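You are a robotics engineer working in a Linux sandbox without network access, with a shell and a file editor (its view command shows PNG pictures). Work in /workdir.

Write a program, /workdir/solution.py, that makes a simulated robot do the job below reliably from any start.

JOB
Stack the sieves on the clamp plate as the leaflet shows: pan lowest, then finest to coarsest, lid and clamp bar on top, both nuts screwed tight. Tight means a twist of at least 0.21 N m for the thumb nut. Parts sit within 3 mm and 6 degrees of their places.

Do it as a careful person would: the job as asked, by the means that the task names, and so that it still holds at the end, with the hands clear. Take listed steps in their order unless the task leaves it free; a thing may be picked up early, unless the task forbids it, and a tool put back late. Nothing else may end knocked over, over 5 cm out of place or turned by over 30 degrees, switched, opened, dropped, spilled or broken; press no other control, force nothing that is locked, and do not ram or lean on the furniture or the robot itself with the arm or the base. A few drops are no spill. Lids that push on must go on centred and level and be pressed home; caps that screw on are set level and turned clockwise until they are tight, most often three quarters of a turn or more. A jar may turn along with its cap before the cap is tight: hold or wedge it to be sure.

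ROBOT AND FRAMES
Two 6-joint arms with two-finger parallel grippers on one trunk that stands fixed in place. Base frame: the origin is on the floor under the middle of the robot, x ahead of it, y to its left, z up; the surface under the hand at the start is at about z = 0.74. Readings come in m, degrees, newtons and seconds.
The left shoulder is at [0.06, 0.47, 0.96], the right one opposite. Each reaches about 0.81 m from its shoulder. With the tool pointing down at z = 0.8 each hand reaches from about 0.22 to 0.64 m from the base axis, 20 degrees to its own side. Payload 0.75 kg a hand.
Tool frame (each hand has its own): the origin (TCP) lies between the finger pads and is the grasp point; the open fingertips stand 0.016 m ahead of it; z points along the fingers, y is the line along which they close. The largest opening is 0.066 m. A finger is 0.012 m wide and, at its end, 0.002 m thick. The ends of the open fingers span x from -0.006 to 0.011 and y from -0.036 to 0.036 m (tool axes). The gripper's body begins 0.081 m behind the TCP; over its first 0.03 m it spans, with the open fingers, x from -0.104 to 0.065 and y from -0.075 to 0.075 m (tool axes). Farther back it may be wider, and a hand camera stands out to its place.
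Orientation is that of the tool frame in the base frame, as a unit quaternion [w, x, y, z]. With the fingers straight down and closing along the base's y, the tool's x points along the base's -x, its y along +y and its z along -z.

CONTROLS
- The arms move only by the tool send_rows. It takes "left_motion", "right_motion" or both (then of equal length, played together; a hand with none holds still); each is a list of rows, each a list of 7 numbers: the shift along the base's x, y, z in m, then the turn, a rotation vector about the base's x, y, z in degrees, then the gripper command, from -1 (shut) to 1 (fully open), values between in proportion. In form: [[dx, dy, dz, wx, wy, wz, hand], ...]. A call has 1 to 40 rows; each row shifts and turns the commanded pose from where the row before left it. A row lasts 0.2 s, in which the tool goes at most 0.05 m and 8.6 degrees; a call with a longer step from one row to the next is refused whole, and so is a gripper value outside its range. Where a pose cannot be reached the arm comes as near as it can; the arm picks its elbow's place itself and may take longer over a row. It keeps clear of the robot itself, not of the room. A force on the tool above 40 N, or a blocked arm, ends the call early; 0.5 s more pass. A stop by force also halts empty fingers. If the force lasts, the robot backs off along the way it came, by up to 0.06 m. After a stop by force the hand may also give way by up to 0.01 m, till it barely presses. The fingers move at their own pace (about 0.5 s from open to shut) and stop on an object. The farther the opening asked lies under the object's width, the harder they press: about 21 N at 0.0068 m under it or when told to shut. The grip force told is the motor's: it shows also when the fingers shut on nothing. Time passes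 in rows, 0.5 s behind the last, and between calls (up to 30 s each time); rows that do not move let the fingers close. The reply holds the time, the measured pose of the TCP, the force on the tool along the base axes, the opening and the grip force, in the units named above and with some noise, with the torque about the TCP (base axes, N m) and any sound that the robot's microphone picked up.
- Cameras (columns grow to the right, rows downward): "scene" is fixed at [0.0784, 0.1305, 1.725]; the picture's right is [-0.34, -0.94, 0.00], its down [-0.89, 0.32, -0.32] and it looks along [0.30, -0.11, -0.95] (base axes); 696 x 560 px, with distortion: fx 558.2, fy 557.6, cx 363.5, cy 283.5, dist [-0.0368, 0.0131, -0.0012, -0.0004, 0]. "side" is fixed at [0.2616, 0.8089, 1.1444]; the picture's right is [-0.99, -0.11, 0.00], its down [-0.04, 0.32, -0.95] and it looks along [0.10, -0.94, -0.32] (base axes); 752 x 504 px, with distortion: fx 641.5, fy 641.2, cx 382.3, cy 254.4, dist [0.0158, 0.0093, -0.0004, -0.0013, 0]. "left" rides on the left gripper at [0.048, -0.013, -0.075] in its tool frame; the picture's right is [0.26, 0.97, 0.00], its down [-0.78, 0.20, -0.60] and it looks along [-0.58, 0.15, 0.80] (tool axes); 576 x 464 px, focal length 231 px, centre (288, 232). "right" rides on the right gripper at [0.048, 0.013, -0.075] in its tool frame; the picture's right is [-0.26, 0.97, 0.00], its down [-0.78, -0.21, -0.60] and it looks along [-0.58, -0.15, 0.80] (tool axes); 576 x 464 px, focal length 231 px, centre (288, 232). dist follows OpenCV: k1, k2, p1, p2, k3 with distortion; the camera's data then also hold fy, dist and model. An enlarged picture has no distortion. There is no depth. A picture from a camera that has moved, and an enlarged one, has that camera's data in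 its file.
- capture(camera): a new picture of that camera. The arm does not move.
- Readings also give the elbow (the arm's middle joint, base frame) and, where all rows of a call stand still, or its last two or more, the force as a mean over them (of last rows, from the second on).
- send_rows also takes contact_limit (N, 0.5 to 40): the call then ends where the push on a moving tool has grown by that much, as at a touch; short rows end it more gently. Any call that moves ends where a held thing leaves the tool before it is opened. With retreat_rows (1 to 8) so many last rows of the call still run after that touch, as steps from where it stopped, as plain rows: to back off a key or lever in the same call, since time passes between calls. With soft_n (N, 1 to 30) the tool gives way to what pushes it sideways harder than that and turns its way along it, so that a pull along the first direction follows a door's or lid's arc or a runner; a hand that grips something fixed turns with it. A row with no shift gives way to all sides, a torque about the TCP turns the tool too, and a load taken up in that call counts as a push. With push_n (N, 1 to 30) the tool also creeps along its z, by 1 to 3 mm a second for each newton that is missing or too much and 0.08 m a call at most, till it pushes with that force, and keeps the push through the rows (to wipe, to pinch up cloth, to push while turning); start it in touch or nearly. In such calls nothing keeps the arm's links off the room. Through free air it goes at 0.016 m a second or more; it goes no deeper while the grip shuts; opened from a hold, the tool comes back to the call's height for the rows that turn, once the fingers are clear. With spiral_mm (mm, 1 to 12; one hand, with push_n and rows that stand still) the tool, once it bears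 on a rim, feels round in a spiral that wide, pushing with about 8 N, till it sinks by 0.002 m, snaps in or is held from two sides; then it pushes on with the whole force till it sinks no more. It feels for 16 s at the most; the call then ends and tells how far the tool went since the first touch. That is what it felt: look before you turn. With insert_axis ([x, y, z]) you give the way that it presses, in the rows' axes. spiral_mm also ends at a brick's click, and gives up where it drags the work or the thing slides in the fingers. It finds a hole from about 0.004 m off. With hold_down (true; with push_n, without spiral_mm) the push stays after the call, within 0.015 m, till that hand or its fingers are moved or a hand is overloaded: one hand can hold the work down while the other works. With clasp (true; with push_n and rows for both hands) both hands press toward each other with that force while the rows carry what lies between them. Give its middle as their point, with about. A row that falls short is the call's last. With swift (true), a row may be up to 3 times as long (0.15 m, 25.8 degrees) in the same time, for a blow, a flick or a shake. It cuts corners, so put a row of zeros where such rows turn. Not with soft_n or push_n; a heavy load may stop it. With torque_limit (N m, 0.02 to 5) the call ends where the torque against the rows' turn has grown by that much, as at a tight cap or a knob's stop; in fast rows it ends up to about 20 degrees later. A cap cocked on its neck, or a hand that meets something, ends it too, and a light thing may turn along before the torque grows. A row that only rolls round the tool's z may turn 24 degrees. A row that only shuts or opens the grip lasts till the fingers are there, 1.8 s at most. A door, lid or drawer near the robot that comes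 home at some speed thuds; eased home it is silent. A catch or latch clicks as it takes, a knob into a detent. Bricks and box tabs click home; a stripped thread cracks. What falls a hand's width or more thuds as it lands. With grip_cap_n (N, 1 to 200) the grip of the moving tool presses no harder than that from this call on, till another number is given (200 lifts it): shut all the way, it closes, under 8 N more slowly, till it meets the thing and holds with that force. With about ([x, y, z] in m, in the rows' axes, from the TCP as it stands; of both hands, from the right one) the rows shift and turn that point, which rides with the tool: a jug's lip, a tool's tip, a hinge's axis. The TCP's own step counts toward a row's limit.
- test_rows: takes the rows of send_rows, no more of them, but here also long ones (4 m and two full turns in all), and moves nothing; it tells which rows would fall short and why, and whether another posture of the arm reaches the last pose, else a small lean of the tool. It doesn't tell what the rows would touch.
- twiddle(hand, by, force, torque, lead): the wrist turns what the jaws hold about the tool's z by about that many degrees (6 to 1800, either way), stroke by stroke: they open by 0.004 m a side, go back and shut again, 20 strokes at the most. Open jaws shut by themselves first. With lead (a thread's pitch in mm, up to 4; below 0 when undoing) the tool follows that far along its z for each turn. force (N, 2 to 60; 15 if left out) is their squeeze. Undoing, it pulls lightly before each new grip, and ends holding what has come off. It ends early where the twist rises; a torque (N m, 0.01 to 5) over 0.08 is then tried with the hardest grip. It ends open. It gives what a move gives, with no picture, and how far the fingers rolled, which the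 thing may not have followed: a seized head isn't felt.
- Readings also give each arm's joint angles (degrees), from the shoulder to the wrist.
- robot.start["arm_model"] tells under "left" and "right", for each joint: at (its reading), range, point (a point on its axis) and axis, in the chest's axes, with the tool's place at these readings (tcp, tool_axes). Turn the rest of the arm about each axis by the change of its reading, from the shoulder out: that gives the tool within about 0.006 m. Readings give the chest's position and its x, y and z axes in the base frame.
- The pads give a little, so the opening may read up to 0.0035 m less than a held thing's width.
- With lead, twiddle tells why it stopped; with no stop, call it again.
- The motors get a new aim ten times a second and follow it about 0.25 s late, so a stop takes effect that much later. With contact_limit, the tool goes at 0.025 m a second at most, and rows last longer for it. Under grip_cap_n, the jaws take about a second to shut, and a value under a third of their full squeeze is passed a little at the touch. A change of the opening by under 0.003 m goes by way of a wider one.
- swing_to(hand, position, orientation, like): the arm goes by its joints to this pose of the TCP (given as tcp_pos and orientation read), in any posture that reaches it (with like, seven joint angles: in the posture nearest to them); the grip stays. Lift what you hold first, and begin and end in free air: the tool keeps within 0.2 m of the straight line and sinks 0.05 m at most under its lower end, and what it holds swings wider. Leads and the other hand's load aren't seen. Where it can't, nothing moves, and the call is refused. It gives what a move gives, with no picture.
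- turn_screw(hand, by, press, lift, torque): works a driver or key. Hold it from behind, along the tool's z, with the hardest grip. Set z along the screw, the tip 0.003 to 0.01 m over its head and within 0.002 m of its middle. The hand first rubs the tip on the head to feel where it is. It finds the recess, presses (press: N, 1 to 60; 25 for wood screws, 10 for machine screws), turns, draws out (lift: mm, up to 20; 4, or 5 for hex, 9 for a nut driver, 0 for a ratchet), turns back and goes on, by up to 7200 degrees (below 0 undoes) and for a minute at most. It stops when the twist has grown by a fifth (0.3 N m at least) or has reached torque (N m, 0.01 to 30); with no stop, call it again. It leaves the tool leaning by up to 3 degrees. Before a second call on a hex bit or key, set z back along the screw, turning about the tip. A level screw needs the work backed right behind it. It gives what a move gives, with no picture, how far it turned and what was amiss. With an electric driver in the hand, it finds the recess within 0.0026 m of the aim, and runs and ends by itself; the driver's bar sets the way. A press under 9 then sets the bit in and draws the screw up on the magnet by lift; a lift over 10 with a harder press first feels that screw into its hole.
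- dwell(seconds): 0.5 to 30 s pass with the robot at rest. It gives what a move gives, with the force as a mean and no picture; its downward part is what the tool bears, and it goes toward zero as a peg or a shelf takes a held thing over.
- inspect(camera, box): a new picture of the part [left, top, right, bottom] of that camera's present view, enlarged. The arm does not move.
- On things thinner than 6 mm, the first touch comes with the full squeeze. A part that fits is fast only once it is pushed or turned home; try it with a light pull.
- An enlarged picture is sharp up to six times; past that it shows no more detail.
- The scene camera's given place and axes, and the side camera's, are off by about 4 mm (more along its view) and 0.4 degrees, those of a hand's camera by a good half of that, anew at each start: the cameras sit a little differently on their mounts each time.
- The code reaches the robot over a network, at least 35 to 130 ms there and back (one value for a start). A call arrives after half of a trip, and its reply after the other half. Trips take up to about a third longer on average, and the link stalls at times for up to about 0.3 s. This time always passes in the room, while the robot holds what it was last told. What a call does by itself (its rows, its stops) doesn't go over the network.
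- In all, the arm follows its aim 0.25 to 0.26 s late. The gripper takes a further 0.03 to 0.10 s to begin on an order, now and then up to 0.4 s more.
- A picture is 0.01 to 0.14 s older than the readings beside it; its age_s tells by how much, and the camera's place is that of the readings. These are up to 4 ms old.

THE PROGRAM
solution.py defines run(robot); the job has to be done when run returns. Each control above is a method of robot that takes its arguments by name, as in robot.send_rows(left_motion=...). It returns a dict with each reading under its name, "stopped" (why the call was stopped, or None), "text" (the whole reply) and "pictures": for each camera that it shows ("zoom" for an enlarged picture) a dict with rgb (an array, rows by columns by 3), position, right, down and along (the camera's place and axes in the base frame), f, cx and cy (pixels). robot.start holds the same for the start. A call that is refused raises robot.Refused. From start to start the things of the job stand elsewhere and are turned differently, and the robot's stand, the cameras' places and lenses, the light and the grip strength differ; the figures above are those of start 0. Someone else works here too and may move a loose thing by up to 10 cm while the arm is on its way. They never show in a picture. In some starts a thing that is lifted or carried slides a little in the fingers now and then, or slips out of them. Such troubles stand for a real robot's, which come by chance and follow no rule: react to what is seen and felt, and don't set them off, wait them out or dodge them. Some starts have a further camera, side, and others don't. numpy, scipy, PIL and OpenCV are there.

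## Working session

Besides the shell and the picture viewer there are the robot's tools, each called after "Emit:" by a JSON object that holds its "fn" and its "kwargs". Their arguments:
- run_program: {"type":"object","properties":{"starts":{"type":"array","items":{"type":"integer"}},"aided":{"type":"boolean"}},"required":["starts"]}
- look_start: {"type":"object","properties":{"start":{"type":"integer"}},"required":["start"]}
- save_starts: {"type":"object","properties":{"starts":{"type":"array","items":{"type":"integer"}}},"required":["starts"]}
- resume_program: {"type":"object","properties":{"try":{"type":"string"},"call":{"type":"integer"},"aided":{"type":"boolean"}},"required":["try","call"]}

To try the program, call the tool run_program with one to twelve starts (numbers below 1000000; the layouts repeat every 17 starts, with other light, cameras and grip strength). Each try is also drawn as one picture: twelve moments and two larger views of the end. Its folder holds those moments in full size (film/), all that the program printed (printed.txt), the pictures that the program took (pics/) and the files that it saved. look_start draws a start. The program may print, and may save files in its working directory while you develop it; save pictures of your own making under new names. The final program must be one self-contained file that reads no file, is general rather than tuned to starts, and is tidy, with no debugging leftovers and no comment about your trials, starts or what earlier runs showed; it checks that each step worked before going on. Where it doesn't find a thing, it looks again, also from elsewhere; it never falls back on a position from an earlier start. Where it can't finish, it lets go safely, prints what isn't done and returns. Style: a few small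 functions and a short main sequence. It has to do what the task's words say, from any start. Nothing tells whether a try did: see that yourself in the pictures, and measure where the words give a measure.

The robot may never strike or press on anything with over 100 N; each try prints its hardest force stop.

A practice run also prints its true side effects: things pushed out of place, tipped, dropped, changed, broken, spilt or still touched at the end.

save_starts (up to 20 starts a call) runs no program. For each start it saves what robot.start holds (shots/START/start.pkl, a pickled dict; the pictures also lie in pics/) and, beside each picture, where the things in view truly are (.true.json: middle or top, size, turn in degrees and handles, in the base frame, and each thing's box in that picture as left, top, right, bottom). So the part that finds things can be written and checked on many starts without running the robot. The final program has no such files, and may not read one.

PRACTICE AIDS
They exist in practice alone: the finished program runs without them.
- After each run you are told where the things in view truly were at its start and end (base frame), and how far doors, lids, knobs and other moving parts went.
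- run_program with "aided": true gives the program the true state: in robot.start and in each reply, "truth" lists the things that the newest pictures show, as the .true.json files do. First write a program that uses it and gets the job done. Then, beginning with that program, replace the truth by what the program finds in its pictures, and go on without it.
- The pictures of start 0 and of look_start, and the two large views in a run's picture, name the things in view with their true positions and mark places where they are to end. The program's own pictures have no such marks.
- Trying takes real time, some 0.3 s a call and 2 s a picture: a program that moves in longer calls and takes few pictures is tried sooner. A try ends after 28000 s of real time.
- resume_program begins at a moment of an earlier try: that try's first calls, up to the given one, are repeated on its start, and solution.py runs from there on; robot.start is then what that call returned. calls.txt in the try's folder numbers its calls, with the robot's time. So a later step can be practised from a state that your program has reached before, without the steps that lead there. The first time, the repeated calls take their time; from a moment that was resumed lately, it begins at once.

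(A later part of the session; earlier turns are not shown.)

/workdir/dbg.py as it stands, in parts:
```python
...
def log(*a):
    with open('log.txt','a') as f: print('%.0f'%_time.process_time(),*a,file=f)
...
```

Emit:
{"fn": "run_program", "kwargs": {"starts": [21,29]}}

```text
start 21: the program ran to its end; ended at 910 s after 605 calls; force stops 0; side effects: none; picture: runs/033_start21/film.png
truly, at the start (base frame, m): sieve pan middle [0.422, 0.145, 0.766], turned -90.0 degrees; finest sieve middle [0.537, -0.245, 0.766], turned -90.0 degrees; fine sieve middle [0.354, -0.271, 0.765], turned 36.0 degrees; medium sieve middle [0.335, 0.269, 0.762], turned -151.0 degrees; coarse sieve middle [0.621, -0.14, 0.766], turned -105.0 degrees; coarsest sieve middle [0.557, 0.184, 0.766], turned -175.0 degrees; sieve lid middle [0.596, 0.312, 0.764], turned 97.0 degrees; clamp bar middle [0.412, 0.005, 0.763], turned -90.0 degrees; thumb nut middle [0.494, -0.334, 0.748], turned 13.0 degrees; thumb nut middle [0.332, -0.112, 0.748], turned -178.0 degrees; sieve clamp plate middle [0.537, 0.005, 0.851], turned -90.0 degrees; sieve kit board middle [0.507, 0.005, 0.749], turned -90.0 degrees
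truly, at the end (base frame, m): sieve pan middle [0.537, 0.005, 0.785], turned -162.0 degrees; finest sieve middle [0.536, 0.005, 0.811], turned -5.0 degrees; fine sieve middle [0.536, 0.004, 0.837], turned -13.0 degrees; medium sieve middle [0.536, 0.005, 0.863], turned 127.0 degrees; coarse sieve middle [0.537, 0.005, 0.889], turned -90.0 degrees; coarsest sieve middle [0.537, 0.005, 0.915], turned 153.0 degrees; sieve lid middle [0.537, 0.005, 0.939], turned 42.0 degrees; clamp bar middle [0.459, 0.124, 0.754], turned -90.0 degrees; thumb nut middle [0.494, -0.334, 0.748], turned 13.0 degrees; thumb nut middle [0.332, -0.112, 0.748], turned -178.0 degrees
Setback: the medium sieve doesn't go into its seat
Setback: something is in the left hand's way
Setback: the clamp plate isn't where it was
Setback: the scene camera doesn't show the clamp plate
Setback: the scene camera doesn't show the clamp plate
Setback: the scene camera doesn't show the clamp plate
Setback: the scene camera doesn't show the clamp plate
Setback: the scene camera doesn't show the clamp plate
Not done: putting on the clamp bar, putting on the left nut, putting on the right nut, tightening the right nut, tightening the left nut

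start 29: the program ran to its end; ended at 391 s after 248 calls; force stops 0; side effects: none; picture: runs/033_start29/film.png
truly, at the start (base frame, m): sieve pan middle [0.343, -0.004, 0.763], turned 141.0 degrees; finest sieve middle [0.543, -0.423, 0.766], turned 101.0 degrees; fine sieve middle [0.343, -0.373, 0.763], turned -14.0 degrees; medium sieve middle [0.409, 0.134, 0.766], turned -100.0 degrees; coarse sieve middle [0.632, -0.289, 0.766], turned -174.0 degrees; coarsest sieve middle [0.584, 0.042, 0.766], turned 106.0 degrees; sieve lid middle [0.581, 0.146, 0.764], turned 171.0 degrees; clamp bar middle [0.412, -0.145, 0.763], turned -90.0 degrees; thumb nut middle [0.325, -0.208, 0.748], turned -76.0 degrees; thumb nut middle [0.457, -0.481, 0.748], turned 164.0 degrees; sieve clamp plate middle [0.537, -0.145, 0.851], turned -90.0 degrees; sieve kit board middle [0.507, -0.145, 0.749], turned -90.0 degrees
truly, at the end (base frame, m): sieve pan middle [0.537, -0.145, 0.785], turned -33.0 degrees; finest sieve middle [0.537, -0.145, 0.811], turned -30.0 degrees; fine sieve middle [0.537, -0.144, 0.837], turned 47.0 degrees; medium sieve middle [0.537, -0.143, 0.863], turned 166.0 degrees; coarse sieve middle [0.608, -0.269, 0.766], turned -131.0 degrees; coarsest sieve middle [0.584, 0.042, 0.766], turned 106.0 degrees; sieve lid middle [0.581, 0.146, 0.764], turned 171.0 degrees; clamp bar middle [0.412, -0.145, 0.763], turned -90.0 degrees; thumb nut middle [0.325, -0.208, 0.748], turned -76.0 degrees; thumb nut middle [0.457, -0.481, 0.748], turned 164.0 degrees
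Setback: the right arm finds no free way
Setback: the scene camera doesn't show the clamp plate
Setback: the scene camera doesn't show the clamp plate
Setback: the scene camera doesn't show the clamp plate
Setback: the scene camera doesn't show the clamp plate
Setback: the scene camera doesn't show the clamp plate
Not done: putting on the coarse sieve, putting on the coarsest sieve, putting on the lid, putting on the clamp bar, putting on the left nut, putting on the right nut, tightening the right nut, tightening the left nut
```

```bash
cd /workdir; cat > lg.sh <<'E'
#!/bin/bash
# lg.sh runprefix : short story of each try
for d in runs/$1*; do echo "--- $d"; grep '#####\|TROUBLE\| left \[\|HALT\|relay\| == ' $d/log.txt | sed 's/^[0-9]* //; s/##### state/\n#/; s/.pkl//; s/putting on the //' | cut -c1-170 | tr '\n' ' ' | sed 's/ #/\n#/g'; echo; done
E
chmod +x lg.sh; ./lg.sh 033
```

```text
--- runs/033_start21

#0 finding the kit t= None 16:27:03 
#52 pan t= None 16:28:44 == pan 1.96 left 45 left [0.4 -0.2 -0.5] 0.3 
#111 finest sieve t= None 16:29:44 == finest sieve 2.0 right 40 left [-0.4 0.5 -0.4] 0.6 
#148 fine sieve t= None 16:30:29 == fine sieve 1.28 right 35 relay 2.1530259970098533 [[ 1.    0.    0.    0.4 ] left [-0.4 -0.2 -0.6] 0.5 
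#203 medium sieve t= None 16:31:47 == medium sieve 1.79 left 25 TROUBLE the medium sieve doesn't go into its seat attempt>put_on>place>seat == medium sieve 2.2 left 35 TROUBLE something is in the left hand's way attempt>put_on>place>seat>settle == medium sieve 2.1 right 30 left [-1.3 -0.5 -0.2] 0.2 
#437 coarse sieve t= None 16:39:51 == coarse sieve 2.25 right 30 left [-1.9 -0.8 -0.0] 0.3 
#467 coarsest sieve t= None 16:40:26 == coarsest sieve 2.18 left 30 left [0.4 -1.2 -0.3] 0.4 
#503 lid t= None 16:41:15 == lid 2.04 left 35 left [0.7 -0.5 -0.9] 1.0 
#538 clamp bar t= None 16:42:01 == clamp bar 1.57 left 45 TROUBLE the clamp plate isn't where it was attempt>put_on>place>seat TROUBLE the scene camera doesn't show the clamp plate attempt>survey>find_stand TROUBLE the scene camera doesn't show the clamp plate attempt>survey>find_stand TROUBLE the scene camera doesn't show the clamp plate attempt>survey>find_stand TROUBLE the scene camera doesn't show the clamp plate attempt>survey>find_stand TROUBLE the scene camera doesn't show the clamp plate attempt>survey>find_stand 
#601 end t= None 16:43:55 
--- runs/033_start29

#0 finding the kit t= None 16:27:03 
#53 pan t= None 16:28:44 == pan 1.97 right 45 left [0.4 -0.4 -0.7] 0.6 
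#77 finest sieve t= None 16:29:19 == finest sieve 1.99 right 40 left [0.5 0.6 0.3] 0.3 
#110 fine sieve t= None 16:30:03 == fine sieve 1.65 right 20 left [1.1 0.3 -0.3] 0.6 
#143 medium sieve t= None 16:30:41 == medium sieve 1.87 right 45 left [-0.1 0.7 0.1] 0.4 
#179 coarse sieve t= None 16:31:18 == coarse sieve 2.28 right 15 TROUBLE the right arm finds no free way attempt>put_on>place>seat>travel>go>route>route TROUBLE the scene camera doesn't show the clamp plate attempt>survey>find_stand TROUBLE the scene camera doesn't show the clamp plate attempt>survey>find_stand TROUBLE the scene camera doesn't show the clamp plate attempt>survey>find_stand TROUBLE the scene camera doesn't show the clamp plate attempt>survey>find_stand TROUBLE the scene camera doesn't show the clamp plate attempt>survey>find_stand 
#244 end t= None 16:33:41 
```

```bash
cd /workdir && L=runs/033_start21/log.txt; sed -n '/state203/,/TROUBLE/p' $L | cut -c1-140 | head -42; echo; sed -n '/state538/,/TROUBLE the scene/p' $L | cut -c1-140; grep sight $L | awk '{printf "%s ",$4}'; echo;  sed -n '/state179/,/TROUBLE the scene/p' runs/033_start29/log.txt | cut -c1-140
```

```text
43 ##### state203.pkl putting on the medium sieve t= None 16:31:47
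43 == medium sieve 1.79 left 25
44 d062 locate 0.80 [-1.2 -0.0 1.6 -0.7 1.0 -0.1]
44 band 244 [0.   0.   0.95 0.   0.  ] 43.26703
45 d063 locate 0.78 [0.0 -0.3 0.0 0.0 -0.1 0.0]
45 at grasp [-0.1 0.3 1.2 0.1 0.1 -0.3]
45 shut [0.3 -0.0 1.4 -0.1 -0.2 -0.1] 0.0015 29.9
45 d064 locate 0.73 [1.4 0.3 1.2 1.0 0.1 0.2]
46 d065 locate 0.72 [0.2 -0.4 -0.0 -1.2 -0.5 0.0]
46 d066 sight 0.79 [-0.3 -0.1 0.1 -0.0 0.0 -0.0] sag [0.1 -0.0 0.3 0.0 0.0 0.0]
46 above [-0.1 0.5 9.3 0.3 0.1 0.2]
46 down 5 [1.8 0.1 7.5]
46 down 2 [2.3 -0.2 7.9]
46 down -1 [3.5 -0.3 7.7]
47 d067 locate 0.72 [0.0 0.1 -0.3 0.3 0.2 -0.0]
47 d068 sight 0.80 [0.1 0.3 -0.2 -0.0 -0.0 0.0] sag [0.2 0.2 0.3 0.0 0.0 -0.0]
47 above [0.4 -2.2 11.3 -0.8 -0.7 -1.2]
47 down 5 [-0.7 -0.6 8.4]
47 down 2 [1.5 -1.8 7.8]
47 down -1 [0.9 -0.3 7.1]
47 d069 locate 0.73 [0.1 0.0 -0.0 0.1 -0.1 -0.0]
48 d070 sight 0.79 [0.0 -0.1 -0.1 -0.0 0.0 0.0] sag [0.1 0.1 0.3 0.0 -0.0 -0.0]
48 above [-0.0 -0.3 7.6 -0.4 -0.6 -0.8]
48 down 5 [-0.3 -0.1 7.4]
48 down 2 [1.2 -0.4 7.3]
48 down -1 [1.7 -0.5 7.5]
48 d071 locate 0.72 [0.1 -0.0 0.0 -0.1 -0.1 -0.0]
48 d072 sight 0.80 [-0.0 0.0 0.2 0.0 -0.0 -0.0] sag [0.1 0.0 0.1 0.0 -0.0 -0.0]
49 above [2.3 0.7 10.6 -1.5 -0.5 -0.7]
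49 down 5 [1.5 -0.7 10.6]
49 down 2 [-0.2 0.5 3.8]
49 down -1 [0.1 0.3 4.1]
49 down -4 [-0.1 -0.0 4.1]
49 d073 locate 0.72 [-0.1 0.0 0.1 0.1 0.1 -0.0]
49 d074 sight 0.80 [0.1 -0.1 -0.2 -0.0 0.0 -0.0] sag [0.0 0.0 0.2 0.0 -0.0 -0.0]
49 above [1.4 0.7 9.4 0.2 0.1 -0.4]
49 down 5 [1.7 0.5 8.0]
49 down 2 [2.5 0.5 8.3]
50 d075 locate 0.73 [0.0 -0.0 -0.1 -0.1 -0.0 0.0]
50 d076 sight 0.80 [-0.2 0.0 0.0 -0.0 0.0 0.0] sag [0.1 -0.1 0.1 0.0 -0.0 -0.0]
50 above [0.4 0.3 8.8 0.2 -0.5 -0.5]
50 down 5 [0.5 0.2 6.9]

81 ##### state538.pkl putting on the clamp bar t= None 16:42:01
81 == clamp bar 1.57 left 45
81 d148 locate 0.90 [-1.1 -0.2 5.1 2.4 -1.4 0.6]
82 d149 locate 0.87 [-0.2 1.3 0.5 0.2 -0.1 -0.1]
82 at grasp [-0.3 -0.4 0.3 0.1 -0.2 0.0]
82 shut [-0.3 -0.3 0.3 0.1 -0.2 0.0] 0.0351 30.4
82 d150 locate 0.85 [-0.4 -1.6 0.6 0.2 -0.5 -0.1]
83 d151 locate 0.86 [-0.0 -0.0 0.0 -0.0 0.1 -0.0]
83 d152 sight 0.00 [0.0 0.0 0.0 0.0 0.0 0.0] sag [0.0 -0.0 0.1 -0.0 -0.0 -0.0]
83 TROUBLE the clamp plate isn't where it was attempt>put_on>place>seat
83 down 8 [-0.3 0.2 7.3]
83 down 5 [-0.9 0.6 5.0]
83 down 2 [-0.3 -0.1 4.8]
83 down -1 [1.9 -2.0 5.0]
83 down -4 [3.2 -3.0 4.8]
85 d153 locate 0.36 [-7.2 -3.0 13.1 -0.2 -0.1 -2.5]
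86 d154 locate 0.31 [13.2 -1.2 12.4 0.2 0.0 2.7]
87 d155 locate 0.29 [12.3 0.7 9.5 0.3 -0.1 2.8]
87 d156 locate 0.28 [-9.9 -1.1 -4.0 -0.4 0.1 -2.6]
88 d157 locate 0.32 [10.5 -2.9 8.6 -0.2 -0.4 2.6]
88 TROUBLE the scene camera doesn't show the clamp plate attempt>survey>find_stand
0.75 0.81 0.78 0.83 0.75 0.80 0.73 0.75 0.79 0.74 0.80 0.75 0.77 0.75 0.72 0.76 0.80 0.85 0.79 0.80 0.79 0.80 0.80 0.80 0.80 0.83 0.83 0.82 0.84 0.85 0.83 0.00 
39 ##### state179.pkl putting on the coarse sieve t= None 16:31:18
39 == coarse sieve 2.28 right 15
40 d060 locate 0.75 [0.3 -0.6 0.9 -0.2 -0.7 0.0]
40 band 228 [0.   0.   0.   0.84 0.  ] 22.078949
40 d061 locate 0.74 [-0.5 0.7 0.6 0.5 0.5 0.0]
41 at grasp [-1.1 0.7 -0.9 -0.2 0.0 -0.0]
41 shut [-0.6 0.4 -0.5 -0.0 -0.1 -0.0] 0.0013 32.9
41 d062 locate 0.73 [-0.6 0.6 -0.7 0.3 -1.0 -0.0]
42 TROUBLE the right arm finds no free way attempt>put_on>place>seat>travel>go>route>route
42 down 8 [1.2 -0.3 8.7]
42 down 5 [1.1 -0.5 5.7]
42 down 2 [1.2 -0.7 2.9]
42 down -1 [0.6 -0.7 1.1]
42 down -4 [1.6 -0.5 1.3]
44 d063 locate 0.38 [-1.7 3.9 -10.0 -0.8 0.2 -1.4]
45 d064 locate 0.28 [5.9 -4.3 5.1 0.4 -0.3 -3.7]
46 d065 locate 0.19 [-2.0 7.6 2.4 0.1 0.3 0.3]
47 d066 locate 0.26 [9.7 2.1 0.6 -0.3 -0.6 -3.9]
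47 d067 locate 0.16 [3.4 -1.3 1.1 0.1 0.3 -1.5]
47 TROUBLE the scene camera doesn't show the clamp plate attempt>survey>find_stand
```

```bash
cd /workdir && ls && wc -l src/*.py dbg.py && cat build.sh st.sh lg.sh
```

```text
a1.py
a10.py
a11.py
a12.py
a13.py
a14.py
a15.py
a2.py
a3.py
a3h.py
a4.py
a5.py
a6.py
a7.py
a8.py
a9.py
build.sh
bundle.py
dbg.py
dump.py
dv.py
lg.sh
mont.py
off.py
pics
runs
s1.py
s2.py
s3.py
s4.py
s5.py
s6.py
shots
solution.py
src
src_v1
st.py
st.sh
start0
t1.py
t2.py
t3.py
t4.py
t5.py
t6.py
t7.py
t8.py
v
   94 src/a_geom.py
  133 src/b_shapes.py
  180 src/c_vision.py
  202 src/d_arm.py
   58 src/e_bench.py
  124 src/f_survey.py
  113 src/g_plan.py
  202 src/h_handle.py
   93 src/i_nuts.py
   62 src/j_main.py
   46 src/kin0.py
   60 dbg.py
 1367 total
#!/bin/bash
# build.sh [extra files]: join the sources into solution.py
cd /workdir; python3 - "$@" <<'P'
import glob,sys
fs=sorted(glob.glob('src/[a-y]_*.py'))+sys.argv[1:]
open('solution.py','w').write('\n\n'.join(open(f).read().rstrip('\n')+'\n' for f in fs))
compile(open('solution.py').read(),'solution.py','exec')
P
#!/bin/bash
# st.sh statefile test.py : build with an embedded state
python3 -c "
import sys
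open('/workdir/st.py','w').write('STATE=%r\n'%open('$1','rb').read())"
/workdir/build.sh dbg.py st.py $2
#!/bin/bash
# lg.sh runprefix : short story of each try
for d in runs/$1*; do echo "--- $d"; grep '#####\|TROUBLE\| left \[\|HALT\|relay\| == ' $d/log.txt | sed 's/^[0-9]* //; s/##### state/\n#/; s/.pkl//; s/putting on the //' | cut -c1-170 | tr '\n' ' ' | sed 's/ #/\n#/g'; echo; done
```

```bash
cd /workdir && cat src/a_*.py src/b_*.py src/c_*.py
```

```text
"""Stacks pan, sieves, lid and clamp bar on the clamp plate and screws both thumb nuts tight.

The scene camera finds the parts. The hand cameras fit edge models of the parts, the plate and
the fingers, which tells where the hands and what they hold truly are. Poses are 4x4 matrices.
"""
import contextlib
import itertools
from dataclasses import dataclass

import cv2
import numpy as np
from numpy.linalg import inv, norm
from scipy.optimize import linear_sum_assignment
from scipy.spatial.transform import Rotation

MM, DEG = 0.001, np.pi / 180
UP = np.array([0.0, 0.0, 1.0])


class Trouble(Exception):
    """A step didn't work."""


def best(options):
    """The option whose first entry, its merit, is the highest."""
    return max(options, key=lambda option: option[0])


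# ---------------------------------------------------------------- poses

def pose(R=np.eye(3), p=(0, 0, 0)):
    T = np.eye(4)
    T[:3, :3], T[:3, 3] = R, p
    return T


def shift(x=0.0, y=0.0, z=0.0):
    return pose(p=(x, y, z))


def turn(axis, angle):
    i, j = {"x": (1, 2), "y": (2, 0), "z": (0, 1)}[axis]
    T = np.tile(np.eye(4), np.shape(angle) + (1, 1))
    T[..., i, i] = T[..., j, j] = np.cos(angle)
    T[..., j, i], T[..., i, j] = np.sin(angle), -np.sin(angle)
    return T


def apply(T, points):
    return np.asarray(points) @ T[:3, :3].T + T[:3, 3]


def moved(T, step):
    """T shifted by step[:3] and turned about its own origin by step[3:], in the outer axes."""
    return pose(Rotation.from_rotvec(step[3:]).as_matrix() @ T[:3, :3], T[:3, 3] + step[:3])


def step_to(A, B):
    return np.r_[B[:3, 3] - A[:3, 3], Rotation.from_matrix(B[:3, :3] @ A[:3, :3].T).as_rotvec()]


def lever(arm):
    """Turns a small step of a body about one point into its step about that point plus arm."""
    J = np.eye(6)
    J[:3, 3:] = np.cross(np.eye(3), arm).T
    return J


def spread(place, angle):
    """Covariance of a step, from standard deviations in millimetres and degrees."""
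    return np.diag(np.r_[np.ones(3) * place * MM, np.ones(3) * angle * DEG] ** 2)


def tilt(T):
    return np.arccos(np.clip(T[2, 2], -1, 1))


def bearing(v):
    return np.arctan2(v[1], v[0])


def level(T, z):
    return shift(*T[:2, 3], z) @ turn("z", bearing(T[:, 0]))


def line(A, B, pace=1.0):
    """Poses, one a row, on the straight way from A to B."""
    step = step_to(A, B)
    count = int(max(norm(step[:3]) / 0.02, norm(step[3:]) / (5 * DEG)) / pace) + 1
    share = np.linspace(0, 1, count + 1)[1:, None]
    path = np.tile(A, (count, 1, 1))
    path[:, :3, :3] = Rotation.from_rotvec(share * step[3:]).as_matrix() @ A[:3, :3]
    path[:, :3, 3] += share * step[:3]
    return path
# ---------------------------------------------------------------- shapes

RIM, WALL, SIEVE_HEIGHT, SKIRT = 0.038, 0.0025, 0.032, 0.006
BOARD_HEIGHT, PLATE_HEIGHT, LID_HEIGHT, BAR_HEIGHT = 0.010, 0.018, 0.008, 0.008
ROD_Y, ROD_TOP, NUT_RADIUS, NUT_HEIGHT, PITCH = 0.054, 0.185, 0.015, 0.017, 0.00125
TABLE_TOP, BOARD_HALF = 0.74, np.array([0.145, 0.31])


@dataclass(eq=False)
class Shape:
    """A thing's looks and bulk. Its origin is the middle of its underside; of plate and board, of their top.

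    circles: (y, z, radius); sides of upright cylinders: (y, low, high, radius); lines: point
    pairs; solids: (x, y, low, high, half length or radius, half width or None).
    """
    circles: list
    sides: list
    lines: list
    solids: list
    hollow: bool = False


def rectangle(x, z, half_x, half_y):
    corners = [(x + a * half_x, b * half_y, z) for a, b in ((-1, -1), (1, -1), (1, 1), (-1, 1))]
    return [(corners[i - 1], corners[i]) for i in range(4)]


WALL_EDGES = [(0, 0.0316, 0.0378), (0, 0.0314, 0.0352), (0, 0.007, 0.0352), (0, 0.0064, 0.033)]
PAN = Shape(WALL_EDGES + [(0, SKIRT, 0.0378)], [(0, SKIRT, 0.031, RIM)], [],
            [(0, 0, SKIRT, SIEVE_HEIGHT, 0.0378, None)], hollow=True)
SIEVE = Shape(WALL_EDGES + [(0, 0.0285, RIM), (0, 0.0102, RIM)], PAN.sides, [], PAN.solids, hollow=True)
LID = Shape([(0, LID_HEIGHT, RIM), (0, 0.011, 0.009), (0, 0.026, 0.009), (0, 0.028, 0.00725)], [(0, 0.011, 0.026, 0.009)],
            [], [(0, 0, 0.005, LID_HEIGHT, RIM, None), (0, 0, LID_HEIGHT, 0.0262, 0.009, None)])
NUT = Shape([(0, NUT_HEIGHT, 0.0144), (0, NUT_HEIGHT, 0.00435), (0, 0.005, 0.0146)],
            [(0, 0.006, 0.016, NUT_RADIUS)], [], [(0, 0, 0.005, NUT_HEIGHT, 0.0144, None)])
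BAR = Shape([(y, BAR_HEIGHT, r) for y, r in ((-ROD_Y, 0.0047), (0, 0.0117), (ROD_Y, 0.0047))], [],
            rectangle(0, BAR_HEIGHT, 0.0178, 0.0678) + rectangle(0, 0, 0.0178, 0.0678),
            [(0, 0, 0, BAR_HEIGHT, 0.0178, 0.0678)])
STAND = Shape([(0, 0.007, 0.042), (0, 0, 0.042)]
              + [(y, ROD_TOP, 0.0027) for y in (-ROD_Y, ROD_Y)],
              [(y, 0.008, ROD_TOP - 0.002, 0.0038) for y in (-ROD_Y, ROD_Y)],
              rectangle(0, -0.001, 0.0496, 0.0746) + rectangle(0, 0.001 - PLATE_HEIGHT, 0.0496, 0.0746),
              [(0, 0, -PLATE_HEIGHT, -0.001, 0.0496, 0.0746), (0, 0, -0.001, 0.007, 0.042, None)]
              + [(0, y, 0, ROD_TOP, 0.0038, None) for y in (-ROD_Y, ROD_Y)])
BOARD = Shape([], [], rectangle(0, 0, *BOARD_HALF),
              [(0, 0, -0.1, 0, *BOARD_HALF), (0.3, 0, -0.1, -BOARD_HEIGHT, 0.7, 1.0)])
BAR_RESTS = Shape([], [], [], [(-0.095, y, 0, 0.009, 0.022, 0.004) for y in (-0.031, 0.031)])
LEAFLET = Shape([], [], [], [(x + 0.1, 0, -0.1, z, 0.1, 0.33) for x, z in ((0.165, 0.05), (0.2, 0.12), (0.24, 0.26))])
TRUNK = Shape([], [], [], [(0, 0, -0.5, -0.125, 0.19, 0.7)])


def outline(shape, eye, f, gap=5.0):
    """Points about gap pixels apart on the edges seen from eye, their tangents and edge numbers."""
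    pieces = []
    for y, z, r in shape.circles:
        count = int(np.clip(2 * np.pi * r * f / norm(eye - (0, y, z)) / gap, 8, 90))
        a = np.arange(count) * 2 * np.pi / count
        pieces.append((np.c_[r * np.cos(a), y + r * np.sin(a), z + 0 * a], np.c_[-np.sin(a), np.cos(a), 0 * a]))
    lines = []
    for (y, low, high, r), side in itertools.product(shape.sides, (-1, 1)):
        toward = eye[:2] - (0, y)
        a = bearing(toward) + side * np.arccos(r / max(norm(toward), r))
        lines.append([(r * np.cos(a), y + r * np.sin(a), z) for z in (low, high)[::side]])
    for a, b in np.reshape(lines + shape.lines, (-1, 2, 3)):
        angle = norm((a - eye) / norm(a - eye) - (b - eye) / norm(b - eye))
        count = int(min(angle * f / gap, 40))
        pieces.append((a + np.outer(np.arange(count) + 0.5, b - a) / max(count, 1),
                       np.tile((b - a) / norm(b - a), (count, 1))))
    numbers = np.concatenate([np.full(len(p), i) for i, (p, _) in enumerate(pieces)])
    return np.vstack([p for p, _ in pieces]), np.vstack([t for _, t in pieces]), numbers


def hidden(points, eye, shape, T, grow=-0.0003):
    """Which points the thing at T hides from eye."""
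    start = apply(inv(T), points)
    ray = apply(inv(T), eye) - start + 1e-12
    result = np.zeros(len(points), bool)
    for x, y, low, high, a, b in shape.solids:
        p = start - (x, y, (low + high) / 2)
        half = np.array([a, b or a, (high - low) / 2]) + grow
        ends = np.sort([(-half - p) / ray, (half - p) / ray], axis=0)
        if b is None:
            rr, pr, pp = (ray[:, :2] ** 2).sum(1), (p * ray)[:, :2].sum(1), (p[:, :2] ** 2).sum(1)
            root = np.sqrt(np.maximum(pr ** 2 - rr * (pp - half[0] ** 2), 0))
            ends[:, :, 0] = ends[:, :, 1] = (-pr - root) / rr, (-pr + root) / rr
        cut = np.maximum(ends[0].max(1), 0) < np.minimum(ends[1].min(1), 1)
        if shape.hollow:
            cut &= (ends[0].max(1) > 0) | (ends[1, :, 0] < ends[1, :, 2])
        result |= cut
    return result


def distance(points, things):
    """Each point's distance from the nearest of the things, below zero inside."""
    nearest = np.full(points.shape[:-1], 1.0)
    for shape, T in things:
        local = apply(inv(T), points)
        for x, y, low, high, a, b in shape.solids:
            p = np.abs(local - (x, y, (low + high) / 2))
            sideways = [np.hypot(p[..., 0], p[..., 1]) - a] if b is None else [p[..., 0] - a, p[..., 1] - b]
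            d = np.array(sideways + [p[..., 2] - (high - low) / 2])
            nearest = np.minimum(nearest, norm(np.maximum(d, 0), axis=0) + np.minimum(d.max(0), 0))
    return nearest


def hull(shape):
    """Points on the outer edges of a thing."""
    _, _, _, high, a, b = shape.solids[0]
    if b is None:
        ring = [(a * np.cos(t), a * np.sin(t)) for t in np.arange(20) * np.pi / 10]
    else:
        ring = list(itertools.product((-a, 0, a), np.linspace(-b, b, 11)))
    return np.array([(x, y, z) for x, y in ring for z in (0, high)])


# In the tool's frame: the middle of the fingertips; in millimetres, one shut finger's two long edges,
# its corners with some room to spare, and balls (x, y, z, radius) that fill the finger and the hand.
TIPS = np.array([0.0025, 0.0, 0.015])
FINGER_EDGES = [(7.9, 2.5, 17.7), (17.2, 22.1, -27.8), (-2.3, 0.2, 16.2), (-25.5, 6.6, -48.2)]
FINGER_CORNERS = ([(9, -1, 18), (-4, -1, 18), (9, 3.5, 18), (19, 24, -28), (19, 3, -28), (-29, 5, -50)],
                  [(x, y, z) for x, z in ((18, -34), (24, -38), (26, -45), (19, -70), (-28, -50)) for y in (5, 26)])
FINGER_BALLS = [(0, 2, 13.5, 3), (5.5, 2, 13.5, 3), (-3, 4.5, 5, 4), (6.5, 4.5, 5, 4), (-6, 8, -8, 6), (7, 8, -8, 6),
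                (-9, 12, -24, 9), (8, 12, -24, 9), (-15, 16, -45, 12), (14, 16, -45, 12), (0, 18, -68, 20)]
HAND_BALLS = ([(x, y, -94, 18) for x in (-10, 16) for y in range(-63, 64, 21)]
              + [(0, 0, z, 38) for z in (-122, -148, -174, -200)] + [(-80, 0, -110, 36), (-45, 0, -125, 22)])


def both_fingers(points, width):
    one = np.array(points) * MM
    one[:, 1] += width / 2
    other = one.copy()
    other[:, 1] *= -1
    return np.array([one, other])
# ---------------------------------------------------------------- fitting shapes to pictures

class View:
    """A picture, prepared for finding edges. T is the camera's pose."""

    def __init__(self, picture):
        self.f, self.centre = picture["f"], np.array([picture["cx"], picture["cy"]]) - 0.5
        axes = np.c_[picture["right"], picture["down"], picture["along"]]
        self.T = pose(Rotation.from_matrix(axes).as_matrix(), picture["position"])
        self.rgb = np.ascontiguousarray(picture["rgb"])
        if picture.get("dist") is not None:
            (cx, cy), f = self.centre, self.f
            given, wanted = (np.array([[f, 0, cx], [0, fy, cy], [0, 0, 1]]) for fy in (picture["fy"], f))
            self.rgb = cv2.undistort(self.rgb, given, np.array(picture["dist"], float), None, wanted)
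        self.size = np.array(self.rgb.shape[1::-1])
        self.blocked = np.zeros(self.rgb.shape[:2], np.uint8)
        tone = cv2.GaussianBlur(self.rgb.astype(np.float32), (0, 0), 0.6)
        light = cv2.GaussianBlur(tone.mean(2), (0, 0), 6)[..., None] + 30
        self.slope = [cv2.Scharr(tone, -1, *d, scale=1 / 32) / light for d in ((1, 0), (0, 1))]
        self.maps = {}

    def pixels(self, points):
        """Where points given in the camera's frame show."""
        return points[..., :2] / np.maximum(points[..., 2:], 1e-3) * self.f + self.centre

    def ray(self, pixel):
        return np.r_[(pixel - self.centre) / self.f, 1]

    def box(self, point, radius):
        """The part of the picture, of the picture's own shape, that holds a ball about this point."""
        point = apply(inv(self.T), point)
        half = self.size / 2 * np.clip(2 * radius * self.f / point[2] / self.size[1], 1 / 6, 1)
        middle = np.clip(self.pixels(point), half, self.size - half)
        return np.r_[middle - half, middle + half].round().astype(int).tolist()

    def shows(self, points, margin=3):
        px = self.pixels(points)
        inside = (points[:, 2] > 0.015) & (px > margin).all(1) & (px < self.size - 1 - margin).all(1)
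        u, v = np.clip(px, 0, self.size - 1).astype(int).T
        return inside & (self.blocked[v, u] == 0)

    def strength(self, gx, gy, nx, ny):
        """Contrast across an edge with this normal, less the contrast along it."""
        across, along = norm(gx * nx + gy * ny, axis=-1), norm(gx * ny - gy * nx, axis=-1)
        return np.maximum(across - 1.2 * along, 0)

    def edge_map(self, reach):
        """For 12 directions, how good an edge lies within about reach pixels of each pixel."""
        if not self.maps:
            raw = np.array([self.strength(*self.slope, float(np.cos(a)), float(np.sin(a)))
                            for a in np.arange(12) * np.pi / 12])
            self.maps[0] = raw ** 2 / (raw ** 2 + 0.06 ** 2)
        if reach not in self.maps:
            disc = cv2.getStructuringElement(cv2.MORPH_ELLIPSE, (reach | 1, reach | 1))
            self.maps[reach] = np.array([cv2.GaussianBlur(cv2.dilate(m, disc), (0, 0), 0.6 * reach)
                                         for m in self.maps[0] * (self.blocked == 0)])
        return self.maps[reach]


class Edges:
    """The visible edge points of some things, given in a frame whose pose in the camera is T."""

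    def __init__(self, view, T, things, screens=(), margin=3, gap=5.0):
        eye, found = inv(T)[:3, 3], []
        for i, (shape, place) in enumerate(things):
            points, tangents, numbers = outline(shape, apply(inv(place), eye), view.f, gap)
            found.append(np.c_[apply(place, points), tangents @ place[:3, :3].T, numbers + 100 * i])
        found = np.vstack(found)
        found = found[view.shows(apply(T, found[:, :3]), margin)]
        for group, grow in ((things, -0.0003), (screens, 0.001)):
            for shape, place in group:
                found = found[~hidden(found[:, :3], eye, shape, place, grow)]
        self.view, self.points, self.tangents, self.numbers = view, found[:, :3], found[:, 3:6], found[:, 6].astype(int)

    def project(self, T):
        """Pixels, unit normals, and the pixels' change with a step about the camera's origin."""
        c = apply(T, self.points)
        px = self.view.pixels(c)
        along = self.view.pixels(c + 1e-4 * self.tangents @ T[:3, :3].T) - px
        normal = np.c_[along[:, 1], -along[:, 0]] / (norm(along, axis=1, keepdims=True) + 1e-12)
        J = np.zeros((len(c), 2, 3))
        J[:, 0, 0] = J[:, 1, 1] = 1
        J[:, :, 2] = -c[:, :2] / c[:, 2:]
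        J *= self.view.f / c[:, 2, None, None]
        return px, normal, np.concatenate([J, np.cross(c[:, None], J)], axis=2)

    def match(self, T, reach):
        """Each point's distance to the picture's nearest good edge, that edge's worth, and Jacobian."""
        px, normal, J = self.project(T)
        steps = np.arange(-2 * reach - 1, 2 * reach + 1.1, 0.5)
        grid = (px[:, None] + steps[:, None] * normal[:, None]).astype(np.float32)
        slopes = [cv2.remap(g, grid, None, cv2.INTER_CUBIC) for g in self.view.slope]
        s = self.view.strength(*slopes, normal[:, 0, None, None], normal[:, 1, None, None])
        left, mid, right = s[:, :-2], s[:, 1:-1], s[:, 2:]
        worth = mid ** 2 / (mid ** 2 + 0.04 ** 2) * (mid >= left) * (mid > right)
        offset = steps[1:-1] + 0.25 * np.clip((right - left) / np.maximum(2 * mid - left - right, 1e-6), -1, 1)
        nearest = np.arange(len(px)), (worth * mid ** 0.3 * np.exp(-0.5 * (offset / reach) ** 2)).argmax(1)
        return offset[nearest], worth[nearest], np.einsum("ni,nij->nj", normal, J)


@dataclass
class Fit:
    """A fitted pose in the camera, the share of edges found, and what the picture alone says."""
    T: np.ndarray
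    score: float = 0.0
    info: np.ndarray = None
    pull: np.ndarray = None
    merit: float = -np.inf


def nudged(T, step):
    return moved(T, lever(T[:3, 3]) @ step)


def rough_poses(view, T, cov, things, screens):
    """The most promising poses around T, by random search on ever sharper edge maps."""
    edges = Edges(view, T, things, screens, gap=8.0)
    if len(edges.points) < 8:
        return [T]
    px, normal, J = (a[::len(a) // 300 + 1] for a in edges.project(T))
    bins = np.round(np.arctan2(normal[:, 1], normal[:, 0]) * 12 / np.pi).astype(int) % 12
    root = np.linalg.cholesky(cov)
    J = (J @ root).reshape(-1, 6).astype(np.float32)
    gains, axes = np.linalg.eigh(J.T @ J / len(px))
    gains, rng = np.sqrt(np.maximum(gains, 1e-9)), np.random.default_rng(0)
    tries = np.vstack([np.zeros(6), 1.2 * rng.standard_normal((int(np.clip(gains[-1] * 200, 300, 4000)), 6))])
    for reach in [r for r in (8, 5, 3) if r < gains[-1]] + [2, 1, 1]:
        u, v = np.clip(px + 0.5 + (tries @ J.T).reshape(len(tries), -1, 2), 0, view.size - 1).astype(int).T
        merit = view.edge_map(reach)[bins[:, None], v, u].mean(0) - 0.003 * (tries ** 2).sum(1)
        tries, kept = tries[np.argsort(-merit)], []
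        while len(tries) and len(kept) < 12:
            kept.append(tries[0])
            tries = tries[norm((tries - tries[0]) @ axes * gains, axis=1) > max(reach, 2)]
        jitter = rng.standard_normal((len(kept), 120, 6)) * np.minimum(0.45 * reach / gains, 0.6) @ axes.T
        tries = np.vstack([kept, (np.array(kept)[:, None] + jitter).reshape(-1, 6)])
    return [T] + [nudged(T, root @ k) for k in kept[:4]]


def refine(view, T, guess, cov, things, screens):
    """Robust least squares on the edges, from T, drawn toward guess as far as cov says."""
    for reach in (2.5, 1.5, 1.0):
        edges = Edges(view, T, things, screens)
        if len(edges.points) < 8:
            return Fit(guess)
        _, curve, count = np.unique(edges.numbers, return_inverse=True, return_counts=True)
        for _ in range(3):
            offset, worth, J = edges.match(T, reach)
            weight = worth / (1 + (offset / reach) ** 2) ** 2 / (0.3 + 0.04 * count[curve])
            info, pull, away = J.T * weight @ J, J.T @ (weight * offset), lever(-guess[:3, 3]) @ step_to(guess, T)
            step = np.linalg.solve(info + inv(cov), pull - inv(cov) @ away)
            T = nudged(T, step)
    score = np.mean(worth * np.exp(-0.5 * offset ** 2))
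    return Fit(T, score, info, pull - info @ step, score - 0.003 * away @ inv(cov) @ away)


def fit(view, guess, cov, things, screens=()):
    """Fits things, rigid together, near guess. cov is that of a step about the camera's origin."""
    starts = rough_poses(view, guess, cov, things, screens)
    return max((refine(view, T, guess, cov, things, screens) for T in starts), key=lambda f: f.merit)


def into_camera(camera, point):
    """Turns a step about point, in the outer axes, into one about the camera, in its axes."""
    return np.kron(np.eye(2), camera[:3, :3].T) @ lever(camera[:3, 3] - point)


def locate(view, shape, T, doubt, screens=()):
    """Fits a thing near T, as near as doubt says in millimetres and degrees. Gives its score and pose."""
    sizes, screens = spread(*doubt), [(screen, inv(T) @ place) for screen, place in screens]
    sizes[5, 5] *= 1 if shape.lines else 1e-4
    J = into_camera(view.T, apply(T, hull(shape).mean(0))) @ np.kron(np.eye(2), T[:3, :3])
    found = fit(view, inv(view.T) @ T, J @ sizes @ J.T, [(shape, np.eye(4))], screens)
    show(view, found.T, [(shape, np.eye(4))], screens, f"locate {found.score:.2f} {mmdeg(step_to(T, view.T @ found.T))}")  #DBG
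    return found.score, view.T @ found.T


def photograph(robot, camera, box=None):
    """What a camera shows, or that part of it enlarged."""
    reply = robot.inspect(camera=camera, box=box) if box else robot.capture(camera=camera)
    return View(reply["pictures"]["zoom" if box else camera])
```

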